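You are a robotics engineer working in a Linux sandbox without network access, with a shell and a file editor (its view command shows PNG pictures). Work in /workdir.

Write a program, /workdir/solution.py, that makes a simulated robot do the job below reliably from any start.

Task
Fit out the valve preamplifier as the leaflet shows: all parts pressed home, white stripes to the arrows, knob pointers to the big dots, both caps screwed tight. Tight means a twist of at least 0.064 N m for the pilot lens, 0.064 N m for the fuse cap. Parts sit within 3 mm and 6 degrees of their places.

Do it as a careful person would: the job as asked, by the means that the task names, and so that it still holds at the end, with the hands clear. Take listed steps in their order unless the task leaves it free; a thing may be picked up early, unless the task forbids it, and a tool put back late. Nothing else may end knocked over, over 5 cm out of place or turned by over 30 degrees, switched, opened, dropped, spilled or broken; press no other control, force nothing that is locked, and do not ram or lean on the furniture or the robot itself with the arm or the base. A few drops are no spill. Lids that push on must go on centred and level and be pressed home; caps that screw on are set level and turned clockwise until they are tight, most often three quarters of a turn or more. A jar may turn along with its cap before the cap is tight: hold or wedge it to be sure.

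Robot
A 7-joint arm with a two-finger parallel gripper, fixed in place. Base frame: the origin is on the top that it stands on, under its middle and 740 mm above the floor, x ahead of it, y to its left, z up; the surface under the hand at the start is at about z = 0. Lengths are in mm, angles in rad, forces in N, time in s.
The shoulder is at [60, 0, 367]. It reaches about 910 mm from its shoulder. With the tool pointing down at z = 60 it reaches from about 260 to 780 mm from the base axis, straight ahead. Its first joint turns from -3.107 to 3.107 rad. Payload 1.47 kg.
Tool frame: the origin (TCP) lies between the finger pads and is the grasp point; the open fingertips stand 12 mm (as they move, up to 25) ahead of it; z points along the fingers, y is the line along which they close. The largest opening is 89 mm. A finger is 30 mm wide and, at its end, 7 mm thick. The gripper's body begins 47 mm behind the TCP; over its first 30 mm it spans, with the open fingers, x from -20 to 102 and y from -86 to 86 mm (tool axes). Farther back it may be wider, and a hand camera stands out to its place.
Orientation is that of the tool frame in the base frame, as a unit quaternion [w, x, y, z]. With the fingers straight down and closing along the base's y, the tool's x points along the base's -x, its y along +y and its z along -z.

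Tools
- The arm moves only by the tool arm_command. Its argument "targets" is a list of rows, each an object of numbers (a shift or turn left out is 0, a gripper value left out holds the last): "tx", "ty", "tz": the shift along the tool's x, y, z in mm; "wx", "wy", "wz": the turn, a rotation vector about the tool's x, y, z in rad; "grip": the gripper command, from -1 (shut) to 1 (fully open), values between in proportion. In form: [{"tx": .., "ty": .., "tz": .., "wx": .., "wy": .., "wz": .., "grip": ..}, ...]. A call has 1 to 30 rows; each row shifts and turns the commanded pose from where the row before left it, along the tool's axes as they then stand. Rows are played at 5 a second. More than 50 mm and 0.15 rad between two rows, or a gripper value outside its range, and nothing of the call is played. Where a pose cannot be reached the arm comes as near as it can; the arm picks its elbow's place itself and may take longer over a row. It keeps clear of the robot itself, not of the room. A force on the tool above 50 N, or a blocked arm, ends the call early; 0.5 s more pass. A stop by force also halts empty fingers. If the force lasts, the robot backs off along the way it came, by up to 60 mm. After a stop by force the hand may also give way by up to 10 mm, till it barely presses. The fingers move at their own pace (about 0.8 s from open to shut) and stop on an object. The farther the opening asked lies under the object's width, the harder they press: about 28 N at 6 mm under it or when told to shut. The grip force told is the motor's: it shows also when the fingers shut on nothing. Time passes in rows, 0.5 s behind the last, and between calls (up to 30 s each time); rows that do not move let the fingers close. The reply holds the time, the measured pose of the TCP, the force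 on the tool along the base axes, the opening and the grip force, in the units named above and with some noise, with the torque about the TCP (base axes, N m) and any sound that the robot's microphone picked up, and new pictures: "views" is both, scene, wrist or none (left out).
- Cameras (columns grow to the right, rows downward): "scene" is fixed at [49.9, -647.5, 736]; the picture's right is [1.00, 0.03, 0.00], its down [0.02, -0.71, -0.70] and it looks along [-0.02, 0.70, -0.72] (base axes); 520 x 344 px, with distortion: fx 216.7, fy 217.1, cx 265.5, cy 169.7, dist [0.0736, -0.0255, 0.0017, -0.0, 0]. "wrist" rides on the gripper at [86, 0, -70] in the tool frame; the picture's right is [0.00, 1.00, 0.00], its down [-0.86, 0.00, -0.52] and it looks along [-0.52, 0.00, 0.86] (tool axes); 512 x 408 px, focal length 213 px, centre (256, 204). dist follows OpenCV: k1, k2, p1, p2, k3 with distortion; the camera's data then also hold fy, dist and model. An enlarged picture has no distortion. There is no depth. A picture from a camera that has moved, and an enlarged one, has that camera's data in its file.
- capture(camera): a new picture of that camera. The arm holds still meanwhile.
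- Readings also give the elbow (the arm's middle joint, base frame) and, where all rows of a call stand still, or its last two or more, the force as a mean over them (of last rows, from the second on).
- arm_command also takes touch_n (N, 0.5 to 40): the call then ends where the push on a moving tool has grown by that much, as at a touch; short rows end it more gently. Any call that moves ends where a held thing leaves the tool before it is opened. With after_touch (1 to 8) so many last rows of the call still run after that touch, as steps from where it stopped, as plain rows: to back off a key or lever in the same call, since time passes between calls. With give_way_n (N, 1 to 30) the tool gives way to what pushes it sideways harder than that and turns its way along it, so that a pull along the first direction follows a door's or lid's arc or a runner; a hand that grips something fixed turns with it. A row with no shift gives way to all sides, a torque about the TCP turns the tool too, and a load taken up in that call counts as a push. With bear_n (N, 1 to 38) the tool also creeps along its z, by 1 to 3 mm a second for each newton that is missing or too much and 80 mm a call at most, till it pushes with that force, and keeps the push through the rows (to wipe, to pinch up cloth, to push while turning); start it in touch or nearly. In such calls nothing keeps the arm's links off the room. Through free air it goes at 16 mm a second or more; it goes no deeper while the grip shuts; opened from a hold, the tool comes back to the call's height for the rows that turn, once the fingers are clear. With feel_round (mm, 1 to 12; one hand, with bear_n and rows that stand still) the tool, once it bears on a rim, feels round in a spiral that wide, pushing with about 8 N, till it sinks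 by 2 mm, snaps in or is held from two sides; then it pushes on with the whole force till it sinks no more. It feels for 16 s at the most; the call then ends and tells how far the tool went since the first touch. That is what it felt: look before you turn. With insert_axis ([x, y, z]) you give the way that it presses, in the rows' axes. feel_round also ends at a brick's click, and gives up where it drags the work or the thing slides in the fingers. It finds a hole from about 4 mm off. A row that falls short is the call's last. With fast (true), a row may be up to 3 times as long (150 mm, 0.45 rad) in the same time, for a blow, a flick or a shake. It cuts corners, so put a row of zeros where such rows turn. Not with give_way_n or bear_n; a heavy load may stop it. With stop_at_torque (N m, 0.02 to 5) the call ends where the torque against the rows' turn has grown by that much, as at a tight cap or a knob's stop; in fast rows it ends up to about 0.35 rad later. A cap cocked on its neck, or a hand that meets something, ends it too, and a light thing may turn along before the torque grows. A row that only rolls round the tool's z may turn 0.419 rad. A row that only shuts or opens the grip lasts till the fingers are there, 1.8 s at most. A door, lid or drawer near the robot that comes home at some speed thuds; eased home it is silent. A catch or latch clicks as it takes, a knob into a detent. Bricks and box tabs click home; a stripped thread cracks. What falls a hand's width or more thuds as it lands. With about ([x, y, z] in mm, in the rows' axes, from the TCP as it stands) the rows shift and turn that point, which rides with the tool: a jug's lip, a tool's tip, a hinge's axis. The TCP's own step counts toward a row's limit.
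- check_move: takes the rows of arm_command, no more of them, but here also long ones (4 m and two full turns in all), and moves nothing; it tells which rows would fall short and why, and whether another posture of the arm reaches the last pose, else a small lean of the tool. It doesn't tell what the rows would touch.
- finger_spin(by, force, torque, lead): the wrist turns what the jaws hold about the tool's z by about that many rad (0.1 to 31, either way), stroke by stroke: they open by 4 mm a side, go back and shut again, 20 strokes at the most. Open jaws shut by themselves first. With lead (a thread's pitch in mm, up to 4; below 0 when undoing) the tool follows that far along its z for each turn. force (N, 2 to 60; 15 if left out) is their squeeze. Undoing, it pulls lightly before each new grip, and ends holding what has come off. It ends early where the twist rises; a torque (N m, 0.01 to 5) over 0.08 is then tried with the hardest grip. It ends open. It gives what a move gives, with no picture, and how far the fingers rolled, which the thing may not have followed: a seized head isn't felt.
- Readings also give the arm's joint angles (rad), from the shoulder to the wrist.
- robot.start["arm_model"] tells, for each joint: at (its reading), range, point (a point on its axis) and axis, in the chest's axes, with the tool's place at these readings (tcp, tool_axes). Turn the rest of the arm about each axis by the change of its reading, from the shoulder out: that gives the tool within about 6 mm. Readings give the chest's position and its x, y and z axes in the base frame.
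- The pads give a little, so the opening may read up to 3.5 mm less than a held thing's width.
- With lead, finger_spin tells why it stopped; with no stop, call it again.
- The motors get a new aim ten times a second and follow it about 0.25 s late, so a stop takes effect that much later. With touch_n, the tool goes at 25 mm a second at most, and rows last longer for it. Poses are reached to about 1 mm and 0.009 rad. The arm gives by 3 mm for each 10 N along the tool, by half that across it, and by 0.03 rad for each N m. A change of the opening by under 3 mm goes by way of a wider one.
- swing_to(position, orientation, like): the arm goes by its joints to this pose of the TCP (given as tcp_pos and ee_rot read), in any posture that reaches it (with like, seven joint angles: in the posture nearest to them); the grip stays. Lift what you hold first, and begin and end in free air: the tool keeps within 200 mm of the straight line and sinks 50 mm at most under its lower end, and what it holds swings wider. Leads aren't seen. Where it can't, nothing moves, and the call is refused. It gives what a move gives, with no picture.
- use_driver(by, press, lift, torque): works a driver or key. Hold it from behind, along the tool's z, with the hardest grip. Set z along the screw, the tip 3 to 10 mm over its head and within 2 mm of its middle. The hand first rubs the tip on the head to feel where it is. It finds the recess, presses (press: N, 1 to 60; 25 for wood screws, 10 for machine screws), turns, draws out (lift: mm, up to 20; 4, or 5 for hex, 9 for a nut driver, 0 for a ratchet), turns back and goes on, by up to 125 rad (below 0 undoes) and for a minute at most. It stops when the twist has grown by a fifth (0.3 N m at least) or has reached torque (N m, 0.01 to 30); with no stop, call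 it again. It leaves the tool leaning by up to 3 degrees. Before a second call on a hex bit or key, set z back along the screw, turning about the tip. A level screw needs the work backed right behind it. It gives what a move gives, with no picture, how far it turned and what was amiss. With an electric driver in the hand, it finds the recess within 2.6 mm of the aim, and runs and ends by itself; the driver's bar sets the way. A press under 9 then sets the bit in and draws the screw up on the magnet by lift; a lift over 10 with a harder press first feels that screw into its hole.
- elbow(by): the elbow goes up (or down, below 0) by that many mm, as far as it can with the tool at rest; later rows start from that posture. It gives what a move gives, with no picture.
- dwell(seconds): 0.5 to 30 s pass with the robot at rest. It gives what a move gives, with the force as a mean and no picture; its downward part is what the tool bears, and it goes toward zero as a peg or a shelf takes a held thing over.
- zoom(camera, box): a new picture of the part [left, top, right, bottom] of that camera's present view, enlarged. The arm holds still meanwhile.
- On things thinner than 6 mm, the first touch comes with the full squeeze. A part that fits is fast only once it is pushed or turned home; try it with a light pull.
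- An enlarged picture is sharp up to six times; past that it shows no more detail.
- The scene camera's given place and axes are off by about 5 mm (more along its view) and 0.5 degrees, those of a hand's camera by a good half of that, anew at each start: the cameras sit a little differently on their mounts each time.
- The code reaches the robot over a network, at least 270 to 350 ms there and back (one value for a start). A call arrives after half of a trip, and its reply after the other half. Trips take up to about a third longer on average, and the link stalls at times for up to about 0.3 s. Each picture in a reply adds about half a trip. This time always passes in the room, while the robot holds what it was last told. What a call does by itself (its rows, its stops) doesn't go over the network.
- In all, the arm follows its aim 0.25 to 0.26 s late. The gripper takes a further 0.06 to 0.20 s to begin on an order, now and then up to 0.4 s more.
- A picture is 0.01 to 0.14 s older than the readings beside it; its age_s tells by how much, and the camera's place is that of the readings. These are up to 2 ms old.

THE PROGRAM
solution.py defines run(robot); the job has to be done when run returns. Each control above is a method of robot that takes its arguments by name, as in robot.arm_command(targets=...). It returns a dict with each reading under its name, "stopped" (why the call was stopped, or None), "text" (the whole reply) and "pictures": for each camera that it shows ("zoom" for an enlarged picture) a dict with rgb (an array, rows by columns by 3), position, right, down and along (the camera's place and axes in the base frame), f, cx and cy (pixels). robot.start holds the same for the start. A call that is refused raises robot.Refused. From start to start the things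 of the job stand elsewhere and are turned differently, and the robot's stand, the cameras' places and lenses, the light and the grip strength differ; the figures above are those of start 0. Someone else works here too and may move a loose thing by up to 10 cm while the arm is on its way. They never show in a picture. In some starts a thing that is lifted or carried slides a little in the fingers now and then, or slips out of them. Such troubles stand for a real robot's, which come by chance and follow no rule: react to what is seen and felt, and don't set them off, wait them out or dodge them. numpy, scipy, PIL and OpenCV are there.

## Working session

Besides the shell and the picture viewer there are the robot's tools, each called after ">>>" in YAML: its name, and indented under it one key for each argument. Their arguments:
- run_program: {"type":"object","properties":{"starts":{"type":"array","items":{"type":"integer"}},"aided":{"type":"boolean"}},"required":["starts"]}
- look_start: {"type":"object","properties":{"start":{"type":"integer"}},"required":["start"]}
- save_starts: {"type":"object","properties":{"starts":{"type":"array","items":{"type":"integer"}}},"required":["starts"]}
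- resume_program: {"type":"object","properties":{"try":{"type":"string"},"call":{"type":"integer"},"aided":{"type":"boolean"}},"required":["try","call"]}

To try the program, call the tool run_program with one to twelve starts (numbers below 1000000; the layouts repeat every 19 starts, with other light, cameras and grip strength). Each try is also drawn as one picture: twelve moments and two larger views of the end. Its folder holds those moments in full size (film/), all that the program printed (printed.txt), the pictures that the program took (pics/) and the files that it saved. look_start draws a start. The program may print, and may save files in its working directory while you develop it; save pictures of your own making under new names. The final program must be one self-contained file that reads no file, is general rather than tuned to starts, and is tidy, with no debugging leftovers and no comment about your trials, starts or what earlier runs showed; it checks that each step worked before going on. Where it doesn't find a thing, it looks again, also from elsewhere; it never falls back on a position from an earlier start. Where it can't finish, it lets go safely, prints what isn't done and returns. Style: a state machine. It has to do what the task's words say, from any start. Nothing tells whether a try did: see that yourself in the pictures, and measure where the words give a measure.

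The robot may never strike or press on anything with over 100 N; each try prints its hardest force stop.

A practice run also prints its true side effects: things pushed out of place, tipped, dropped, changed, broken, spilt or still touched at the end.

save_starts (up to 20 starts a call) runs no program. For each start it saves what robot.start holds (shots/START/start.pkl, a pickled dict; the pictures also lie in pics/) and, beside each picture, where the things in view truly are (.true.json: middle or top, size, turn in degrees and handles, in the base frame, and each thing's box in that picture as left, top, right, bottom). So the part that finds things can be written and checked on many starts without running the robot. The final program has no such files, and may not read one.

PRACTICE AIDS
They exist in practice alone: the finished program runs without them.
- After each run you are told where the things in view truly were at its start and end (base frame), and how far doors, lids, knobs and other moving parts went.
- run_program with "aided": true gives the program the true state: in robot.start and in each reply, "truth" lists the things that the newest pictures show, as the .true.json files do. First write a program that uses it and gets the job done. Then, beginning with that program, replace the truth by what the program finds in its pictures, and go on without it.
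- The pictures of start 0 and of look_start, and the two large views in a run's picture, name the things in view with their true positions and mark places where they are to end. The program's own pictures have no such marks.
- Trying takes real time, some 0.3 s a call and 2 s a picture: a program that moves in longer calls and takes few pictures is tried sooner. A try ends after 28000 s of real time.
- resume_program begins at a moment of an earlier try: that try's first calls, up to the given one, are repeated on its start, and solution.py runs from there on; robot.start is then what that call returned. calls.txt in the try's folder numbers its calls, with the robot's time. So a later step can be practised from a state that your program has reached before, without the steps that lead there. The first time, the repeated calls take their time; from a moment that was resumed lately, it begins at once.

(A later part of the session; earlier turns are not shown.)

```bash
cd /workdir; ls; wc src/*; cat tmp/build.sh tmp/mk.sh tmp/dbg.py
```

```text
pics
runs
shots
solution.py
src
start0
tmp
   131    434   3388 src/00_head.py
   199   1104   8939 src/10_arm.py
   135    889   6791 src/15_solids.py
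   201   1265  10260 src/20_vision.py
   217   1440  11501 src/25_fixtures.py
   143   1125   8714 src/30_parts.py
   180   1220   9811 src/35_finding.py
   167   1055   8758 src/45_workplace.py
   212   1219   9915 src/50_grips.py
    78    659   4752 src/55_pushes.py
   182   1139   9747 src/60_pilot.py
   190   1459  12723 src/65_eye.py
   413   2097  20542 src/70_job.py
  2448  15105 125841 total
cd /workdir; cat src/*.py > tmp/sol.py
cd /workdir; sh tmp/build.sh; cat tmp/sol.py $1 > solution.py


import pickle,time,traceback
LOG=[]; TRUTH=[None]
np.set_printoptions(suppress=True,legacy='1.25')
def plain(o):
    if isinstance(o,dict): return {k:plain(v) for k,v in o.items()}
    if isinstance(o,(list,tuple)): return [plain(v) for v in o]
    if isinstance(o,(Pose,Part,Picture,Lens)): return dict(plain(o.__dict__),cls=type(o).__name__)
    return o
def world_of(w):
    return dict(chassis=w.chassis.pose,rack=w.rack and w.rack.pose,stand=w.stand and w.stand.pose,leaflet=w.leaflet,guesses=list(w.guesses),bare=w.bare,bench=w.bench,fitted=[SEATS.index(s) for s in w.fitted])
def off_truth(part):
    T=[t for t in TRUTH[0] or [] if 'centre' in t and abs(max(t['size'])-max(part.shape.height,2*part.shape.radius))<2.6]
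    if not T: return ''
    t=min(T,key=lambda t:norm(t['centre']-part.middle)); yaw=heading_of(part.pose.R[:,0])/DEG+(-90 if 'knob' in part.kind else 90)
    return 'TRUE%s tilt %d/%d'%((t['centre']-part.middle).round(1),t.get('tilt',-1),round(angle_between(part.axis,Z)/DEG))+(' yaw %.1f'%((t['yaw']-yaw+180)%360-180) if part.shape.mark and part.stands else '')
_out=None; _print=print
def print(*a,**k):
    global _out
    if _out is None: _out=open('debug.txt','w')
    _print(*a,file=_out,**k); _out.flush()
    if LOG:
        with open('log.pk','ab') as f:
            while LOG: pickle.dump(plain(LOG.pop(0)),f)
class Watched:
    def __init__(s,robot): s.robot=robot; s.start=robot.start; s.Refused=robot.Refused; s.t0=time.time(); s.n=0; s.text=open('texts.txt','w')
    def __getattr__(s,name):
        def f(**k):
            s.n+=1
            if time.time()-s.t0>3900: raise RuntimeError('watchdog')
            r=getattr(s.robot,name)(**k)
            if r.get('truth') is not None: TRUTH[0]=r['truth']
            t=r['text']; extra=[l for l in t.split('\n') if not l.startswith(('t:','tcp_pos','ee_rot','ft_force','moment','width','grip_force','joint angles','elbow','chest','mean force'))]
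            s.text.write('%d %s %s %s %s %s %s | %s\n'%(s.n,name,r.get('t'),r.get('tcp_pos'),r.get('ft_force'),r.get('width'),r.get('joint angles'),' '.join(extra)[:400])); s.text.flush()
            return r
        return f
def run(robot):
    job=Job(Watched(robot))
    try: job.run()
    except Exception:
        print(traceback.format_exc()); _print(traceback.format_exc()[-300:])
    _print('fitted',len(job.place.fitted),'t',job.arm.reply['t'],'cpu %.0f'%time.process_time(),'MB',__import__('resource').getrusage(0).ru_maxrss//1024)
```

```bash
cd /workdir; cat src/00_head.py src/10_arm.py src/15_solids.py
```

```text
"""Fits out the valve preamplifier in the order of its leaflet.

Lengths are in mm, angles in rad, forces in N; places are in the base frame
unless a name says otherwise.
"""
import re
from collections import Counter
from contextlib import suppress
from copy import copy
from dataclasses import dataclass, replace
from enum import Enum, auto
from functools import cached_property, lru_cache
from itertools import islice, product

import cv2
import numpy as np
from scipy import ndimage
from scipy.spatial.transform import Rotation

cv2.setNumThreads(1)

# ------------------------------------------------------------------ geometry

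X, Y, Z = np.eye(3)
DEG = np.pi / 180
SIDES = np.arange(36) * 10 * DEG


def vec(*values):
    return np.array(values, float)


def norm(v):
    return np.linalg.norm(v, axis=-1)


def unit(v):
    return v / np.maximum(norm(v), 1e-9)[..., None]


def dot(a, b):
    return np.sum(a * b, -1)


def square_to(way, v):
    """What is left of v without its part along this unit vector."""
    return v - way * dot(v, way)[..., None]


def wrap(angle):
    return (angle + np.pi) % (2 * np.pi) - np.pi


def turn(rotvec):
    return Rotation.from_rotvec(np.reshape(rotvec, (-1, 3))).as_matrix().reshape(np.shape(rotvec) + (3,))


def rotvec_of(matrix):
    return Rotation.from_matrix(matrix).as_rotvec()


def heading_of(v):
    return np.arctan2(v[..., 1], v[..., 0])


def level(heading):
    """The level unit vector with this heading."""
    return np.stack([np.cos(heading), np.sin(heading), 0 * heading], -1)


def angle_between(a, b):
    return np.arccos(np.clip(dot(unit(a), unit(b)), -1, 1))


def axes_from(z, x):
    """Axes whose z is given and whose x is as near as can be to the one given."""
    z = unit(z)
    x = square_to(z, x)
    x = unit(x if norm(x) > 1e-6 else np.cross(z, Y if abs(z[1]) < 0.9 else X))
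    return np.column_stack([x, np.cross(z, x), z])


class Pose:
    """A place p and axes R."""

    def __init__(self, p=(0, 0, 0), R=None):
        self.p = np.array(p, float)
        self.R = np.eye(3) if R is None else np.array(R, float)

    def __matmul__(self, other):
        return Pose(self.p + self.R @ other.p, self.R @ other.R)

    def inverse(self):
        return Pose(-self.R.T @ self.p, self.R.T)

    def out(self, points):
        return np.asarray(points) @ self.R.T + self.p

    def into(self, points):
        return (np.asarray(points) - self.p) @ self.R

    def shifted(self, by):
        return Pose(self.p + by, self.R)

    def nudged(self, step):
        """Shifted by step[:3] and turned in place by the rotation vector step[3:]."""
        return Pose(self.p + step[:3], turn(step[3:]) @ self.R)

    def blend(self, other, share):
        return self.nudged(share * np.r_[other.p - self.p, rotvec_of(other.R @ self.R.T)])

    def gap(self, other):
        return norm(other.p - self.p), norm(rotvec_of(other.R @ self.R.T))


def upright(p, heading=0.0):
    return Pose(p, turn(Z * heading))


def alike(a, b):
    return norm(a.p - b.p) < 40 and np.sum(a.R * b.R) > 2.95


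def unlike(choices, poses_of):
    """These choices without those whose poses are nearly those of an earlier one."""
    kept = []
    for choice in choices:
        poses = poses_of(choice)
        if not any(all(map(alike, poses, earlier)) for earlier in kept):
            kept.append(poses)
            yield choice


# ----------------------------------------------------------------------- arm

SHOULDER = vec(60, 0, 367)
UPPER_ARM, FOREARM, WRIST_OFFSET, FLANGE = 297.7, 351.2, 76.0, 247.0
NEAREST_UPRIGHT, NEAREST_FLIPPED = 224.0, 152.0
SHUT, FULL_OPENING = 1.0, 88.8
LENS_PLACE = vec(86, 0, -70)
LENS_AXES = np.array([[0, 1, 0], [-0.8564, 0, -0.5164], [-0.5164, 0, 0.8564]]).T
STRAIGHT_DOWN = np.diag([-1.0, 1, -1])


def bearing(p):
    return heading_of(p - SHOULDER)


def stretch(p):
    return norm((p - SHOULDER)[..., :2])


def wrist_axes(side, roll, lean):
    """Tool axes from a bearing, and a roll and a lean counted from it. At roll 0 the camera looks outward."""
    return turn(np.multiply.outer(side, Z)) @ turn(lean) @ turn(np.multiply.outer(roll, Z)) @ STRAIGHT_DOWN


def wrist_parts(p, R):
    """The roll and the lean of these tool axes at this place."""
    axes = turn(np.multiply.outer(-bearing(p), Z)) @ R
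    lean = unit(np.cross(-Z, axes[..., 2])) * angle_between(-Z, axes[..., 2])[..., None]
    return heading_of(-(turn(-lean) @ axes)[..., 0]) % (2 * np.pi), lean


def links(p, R):
    """Roughly how the arm stands for these poses of the tool: where its wrist is, the way of its forearm,
    the way from the wrist to the tool's axis, and how far the wrist bends away from its dead point."""
    tool = R[..., 2]
    flange = p - FLANGE * tool - SHOULDER
    offset = outward = unit(square_to(tool, level(heading_of(flange))))
    for _ in range(3):
        wrist = flange - WRIST_OFFSET * offset
        span = norm(wrist) + 1e-6
        drop = np.arccos(np.clip((span ** 2 + FOREARM ** 2 - UPPER_ARM ** 2) / (2 * span * FOREARM), -1, 1))
        pitch = np.arcsin(wrist[..., 2] / span) - drop - 12.7 * DEG
        forearm = np.cos(pitch)[..., None] * level(heading_of(wrist)) + np.sin(pitch)[..., None] * Z
        bend = dot(forearm, outward)
        offset = unit(square_to(tool, forearm) + outward * np.maximum(0.5 - bend, 0)[..., None])
    return SHOULDER + wrist, forearm, offset, bend


def joint_room(p, R):
    """The room left to stretch the arm and to fold it, from its base, and to roll, lean and bend its wrist; 1 is ample."""
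    tool, back = R[..., 2], -R[..., 0]
    wrist, _, offset, bend = links(p, R)
    roll, lean = wrist_parts(p, R)
    roll = roll + wrap(np.arctan2(dot(np.cross(back, offset), tool), dot(back, offset)) - roll)
    span, folded = norm(wrist - SHOULDER), 135 + 500 * np.clip(0.1 - bend, 0, 0.32)
    return np.stack([(UPPER_ARM + FOREARM - 3 - span) / 50, (span - folded) / 50, (stretch(p - FLANGE * tool) - 170) / 50,
                     (np.pi - np.abs(roll - np.pi) - 0.35) / 0.6, (1.25 - norm(lean)) / 0.9, np.maximum(bend + 0.6, 0.3)])


def strain(p, R):
    """How awkward these poses are for the arm: from 0, to infinite where it cannot take them."""
    room = joint_room(p, R)
    return np.where(room.min(0) > 0, np.sum((1 - np.minimum(room, 1)) ** 2, 0), np.inf)


def needs_flip(p, R):
    """Whether the tool is upright and so near the robot that the wrist has to stand on its far side."""
    return (stretch(p) < NEAREST_UPRIGHT) & (R[..., 2, 2] < -0.99)


def strain_with_flip(p, R):
    flips = (stretch(p) > NEAREST_FLIPPED - 3) & (np.abs(wrist_parts(p, R)[0] - 5) < 0.35)
    return np.where(needs_flip(p, R), np.where(flips, 0.8, np.inf), strain(p, R))


def arc(start, goal):
    """Poses along a swing round the base on which the wrist keeps off its end stop."""
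    def spread(pose):
        roll, lean = wrist_parts(pose.p, pose.R)
        return np.r_[stretch(pose.p), bearing(pose.p), pose.p[2], roll, lean]

    first, last = spread(start), spread(goal)
    change = np.abs(last - first)
    way = np.hypot(norm(change[[0, 2]]), change[1] * max(first[0], last[0]))
    count = int(max(way / 46, (abs(last[1] + last[3] - first[1] - first[3]) + norm(change[4:])) / 0.14)) + 1
    return [Pose(SHOULDER * vec(1, 1, 0) + radius * level(side) + z * Z, wrist_axes(side, roll, lean))
            for radius, side, z, roll, *lean in np.linspace(first, last, count + 1)[1:]]


class Arm:
    """Moves the tool. Every move is counted from the measured pose, so that errors do not add up."""

    def __init__(self, robot):
        self.robot = robot
        self.reply, self.model = robot.start, robot.start["arm_model"]
        self.news = ""

    @property
    def pose(self):
        w, x, y, z = self.reply["ee_rot"]
        return Pose(self.reply["tcp_pos"], Rotation.from_quat([x, y, z, w]).as_matrix())

    @property
    def force(self):
        return np.array(self.reply["ft_force"], float)

    @property
    def width(self):
        return float(self.reply["width"])

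    @property
    def joints(self):
        return np.array(self.reply["joint angles"], float)

    def pose_at(self, joints):
        """Where the tool is with these joint angles."""
        model, pose = self.model, Pose(SHOULDER * Z)
        for angle, point, axis in zip(joints - model["at"], np.array(model["point"]), np.array(model["axis"])):
            pose = pose @ Pose(point, turn(axis * angle)) @ Pose(-point)
        return pose @ Pose(model["tcp"], np.transpose(model["tool_axes"]))

    def call(self, control, **arguments):
        """Works one of the robot's controls; tells whether nothing hindered it."""
        self.reply = getattr(self.robot, control)(**arguments)
        self.news += self.reply["text"]
        return not self.hindrance

    @property
    def hindrance(self):
        return self.reply["stopped"] or next((words for words in ("out of reach", "leant on something") if words in self.reply["text"]), None)

    def rows(self, poses, step=48.0, roll=0.148):
        """The rows that lead in straight legs through these poses."""
        rows, at = [], self.pose
        for goal in poses:
            shift, angle = at.gap(goal)
            count = max(int(np.ceil(max(shift / step, angle / roll))), 1)
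            for here in [at.blend(goal, (k + 1) / count) for k in range(count)]:
                move = at.inverse() @ here
                rows.append(dict(zip(("tx", "ty", "tz", "wx", "wy", "wz"), map(float, np.r_[move.p, rotvec_of(move.R)]))))
                at = here
        return rows

    def follow(self, poses, step=48.0, opening=None, **options):
        """Goes through these poses; tells whether nothing stopped it."""
        rows = self.rows(poses, step)
        if opening is not None:
            rows[0].update(self.grip_row(opening))
        return all(self.call("arm_command", targets=rows[first:first + 30], **options) for first in range(0, len(rows), 30))

    def shift(self, by, step=48.0, **options):
        return self.follow([self.pose.shifted(by)], step, **options)

    def swing(self, joints):
        """Goes through free air to these joint angles, if the robot finds a way."""
        pose = self.pose_at(joints)
        x, y, z, w = Rotation.from_matrix(pose.R).as_quat()
        with suppress(self.robot.Refused):
            self.call("swing_to", position=pose.p.tolist(), orientation=[w, x, y, z], like=joints.tolist())

    def course_to(self, joints):
        """The poses of the tool on the joints' direct way to these angles."""
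        return [self.pose_at(via) for via in np.linspace(self.joints, joints, 25)[1:]]

    def close_in(self, goal, way, stations, step=8.0, **options):
        """Nears a pose from along this way, halting at these distances to put its course right."""
        return all(self.follow([goal.shifted(way * distance)], step, **options) for distance in stations)

    def trim(self, goal, **options):
        """Takes out what the joints' friction has left of a miss across the upright."""
        for _ in range(5):
            print("", (self.pose.p - goal.p)[:2].round(1), end="")  # DEBUG
            if norm((self.pose.p - goal.p)[:2]) > 0.4 and not self.follow([self.pose.blend(goal, 0.7)], **options):
                return False
        return True

    def ease_off(self):
        """Takes back the push that the arm's springiness holds."""
        for _ in range(5):
            if norm(self.force) > 3:
                self.shift(self.force * 0.25)

    @staticmethod
    def grip_row(opening):
        return {"grip": float(np.clip(2 * opening / FULL_OPENING - 1, -1, 1))}

    def grip(self, opening):
        self.call("arm_command", targets=[self.grip_row(opening)])

    def can_follow(self, opening, *legs):
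        """Asks the robot whether, with this opening, it can go through these lists of poses one after the other."""
        some = [leg[k] for leg in legs for k in np.unique(np.linspace(len(leg) - 1, 0, 28 // len(legs)).round().astype(int))]
        rows = [{**row, **self.grip_row(opening)} for row in self.rows(some, 4000.0, 3.2)]
        try:
            return "every row is in reach" in self.robot.check_move(targets=rows)["text"]
        except self.robot.Refused:
            return len(legs) > 1 and self.can_follow(opening, *legs[:-1])


# -------------------------------------------------------------------- solids

class Box:
    def __init__(self, low, high, pose=Pose()):
        self.half = np.abs(np.subtract(high, low)) / 2
        self.pose = pose @ Pose(np.add(low, high) / 2)
        self.bound = norm(self.half)

    def distance(self, points):
        over = np.abs(self.pose.into(points)) - self.half
        return norm(np.maximum(over, 0)) + np.minimum(over.max(-1), 0)

    def entry(self, eye, rays):
        """How many times its length each ray from the eye goes before it enters; infinite where it misses."""
        start, ways = local_rays(self.pose, eye, rays)
        return first_inside([((-half - at) / way, (half - at) / way) for half, at, way in zip(self.half, start, ways)])

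    def skin(self, spacing):
        """Points all over its faces."""
        lines = [np.linspace(-h, h, int(np.ceil(2 * h / spacing)) + 1) for h in self.half]
        grid = np.stack(np.meshgrid(*lines), -1).reshape(-1, 3)
        return self.pose.out(grid[np.any(np.abs(grid) > self.half - 1e-6, -1)])


class Cylinder:
    def __init__(self, radius, low, high, pose=Pose()):
        self.radius, self.half = radius, (high - low) / 2
        self.pose = pose @ Pose(Z * (low + high) / 2)
        self.bound = np.hypot(radius, self.half)

    def distance(self, points):
        local = self.pose.into(points)
        out, up = np.hypot(local[..., 0], local[..., 1]) - self.radius, np.abs(local[..., 2]) - self.half
        return np.hypot(np.maximum(out, 0), np.maximum(up, 0)) + np.minimum(np.maximum(out, up), 0)

    def entry(self, eye, rays):
        (x, y, z), (dx, dy, dz) = local_rays(self.pose, eye, rays)
        flat = dx * dx + dy * dy
        nearest = -(x * dx + y * dy) / flat
        half = np.sqrt(np.maximum(nearest ** 2 - (x * x + y * y - (self.radius - 0.3) ** 2) / flat, 0))
        return first_inside([(nearest - half, nearest + half), ((-self.half - z) / dz, (self.half - z) / dz)])

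    def skin(self, spacing):
        around = level(np.linspace(0, 2 * np.pi, int(2 * np.pi * self.radius / spacing) + 4, endpoint=False))
        heights = np.linspace(-self.half, self.half, int(2 * self.half / spacing) + 2)
        return self.pose.out((self.radius * around + heights[:, None, None] * Z).reshape(-1, 3))


def local_rays(pose, eye, rays):
    return np.moveaxis(pose.into(eye), -1, 0), np.moveaxis(rays @ pose.R, -1, 0) + 1e-9


def first_inside(spans):
    first = np.max([np.minimum(*span) for span in spans], 0)
    return np.where((first > 0) & (first < np.min([np.maximum(*span) for span in spans], 0)), first, np.inf)


def first_entry(eye, rays, solids):
    return np.min([solid.entry(eye, rays) for solid in solids] + [np.full(rays.shape[:-1], np.inf)], 0)


def hidden(points, eye, solids):
    return first_entry(eye, points - eye, solids) < 0.996


def fingertip(opening):
    """How far the fingertips stand ahead of the TCP."""
    return np.sqrt(55 ** 2 - (opening / 2 - 9) ** 2) - 29.9


def finger_solids(opening):
    tip, gap = fingertip(opening), opening / 2
    pieces = [(16, 0, 7, 0, 39), (8, 7, 14, 8, 45), (14, 0, 18, 39, 56), (12, 0, 32, 52, 70), (7, 15, 48, 61, 92)]
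    return [Box((-wide, side * (gap + inner), tip - back), (wide, side * (gap + outer), tip - front))
            for wide, inner, outer, front, back in pieces for side in (-1, 1)]


PALM = Box((-26, -50, -80), (26, 50, -44))
CAMERA_BODY = Box((-15, -15, -15), (15, 15, 15), Pose((90, 0, -78), LENS_AXES))
HAND_BODY = [PALM, CAMERA_BODY, Box((-36, -53, -150), (36, 53, -80)), Box((-59, -20, -120), (-33, 20, -75)),
             Box((34, -8, -126), (80, 8, -84)), Cylinder(58, -300, -150)]


@lru_cache(None)
def hand_points(*openings):
    """Points all over the hand, with the fingers at each of these openings."""
    fingers = [solid.skin(8 if k < 4 else 15) for opening in openings for k, solid in enumerate(finger_solids(opening))]
    return np.concatenate(fingers + [solid.skin(15 if solid.bound < 70 else 26) for solid in HAND_BODY])


def arm_room(p, R, solids):
    """How far the wrist, and the forearm that joins it from one side, surely stay from these solids and the bench."""
    wrist, forearm, offset, _ = links(p, R)
    aside = np.cross(R[..., 2], offset)
    spine = np.stack([wrist - back * forearm + out * aside for back, out in ((0, 0), (0, 60), (70, 50), (140, 25), (210, 0))])
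    room = spine[..., 2].copy()
    for solid in solids:
        near = norm(spine - solid.pose.p) < solid.bound + 90
        room[near] = np.minimum(room[near], solid.distance(spine[near]))
    return np.where(needs_flip(p, R), np.inf, room.min(0) - 55)


class Relief:
    """How high things stand on a square of the bench, with several margins round them and up to headroom above."""

    def __init__(self, solids, middle, half, cell, margins, headroom=np.inf):
        self.corner, self.cell, self.margins = np.float32([middle[0] - half, middle[1] - half]), cell, margins
        self.count, self.tall = int(2 * half / cell), [solid for solid in solids if solid.pose.p[2] + solid.bound > 75]
        heights = np.zeros((self.count, self.count), np.float32)
        for skin in sorted((solid.skin(999 if isinstance(solid, Box) else 8) for solid in solids), key=lambda skin: skin[:, 2].max()):
            corners = np.round(16 * ((skin[:, :2] - self.corner) / cell - 0.5)).astype(np.int32)
            cv2.fillConvexPoly(heights, cv2.convexHull(corners), float(skin[:, 2].max()), shift=4)
        discs = [cv2.getStructuringElement(cv2.MORPH_ELLIPSE, (2 * int(margin / cell) + 1,) * 2) for margin in margins]
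        self.layers = [(cv2.dilate(heights, disc) + min(margin, headroom)).ravel() for disc, margin in zip(discs, margins)]

    def cells(self, x, y):
        column, row = (np.clip((along - corner) / self.cell, 0, self.count - 1).astype(np.int32) for along, corner in zip((x, y), self.corner))
        return row * self.count + column

    def height(self, points):
        return self.layers[0][self.cells(points[..., 0], points[..., 1])]

    def clearance(self, points, p, R):
        """For each pose, the widest margin that the arm and all these points of the tool keep; 0 where they keep none."""
        found = np.zeros(len(p))
        for some in np.array_split(np.arange(len(p)), len(p) // 200 + 1):
            x, y, z = (np.float32(R[some]) @ np.float32(points.T) + np.float32(p[some, :, None])).transpose(1, 0, 2)
            cells = self.cells(x, y)
            for layer, margin in zip(self.layers, self.margins):
                found[some[np.all(z > layer[cells], 1)]] = margin
        free = found > 0
        found[free] = np.minimum(found[free], np.r_[0, self.margins][np.searchsorted(self.margins, arm_room(p[free], R[free], self.tall))])
        return found
```

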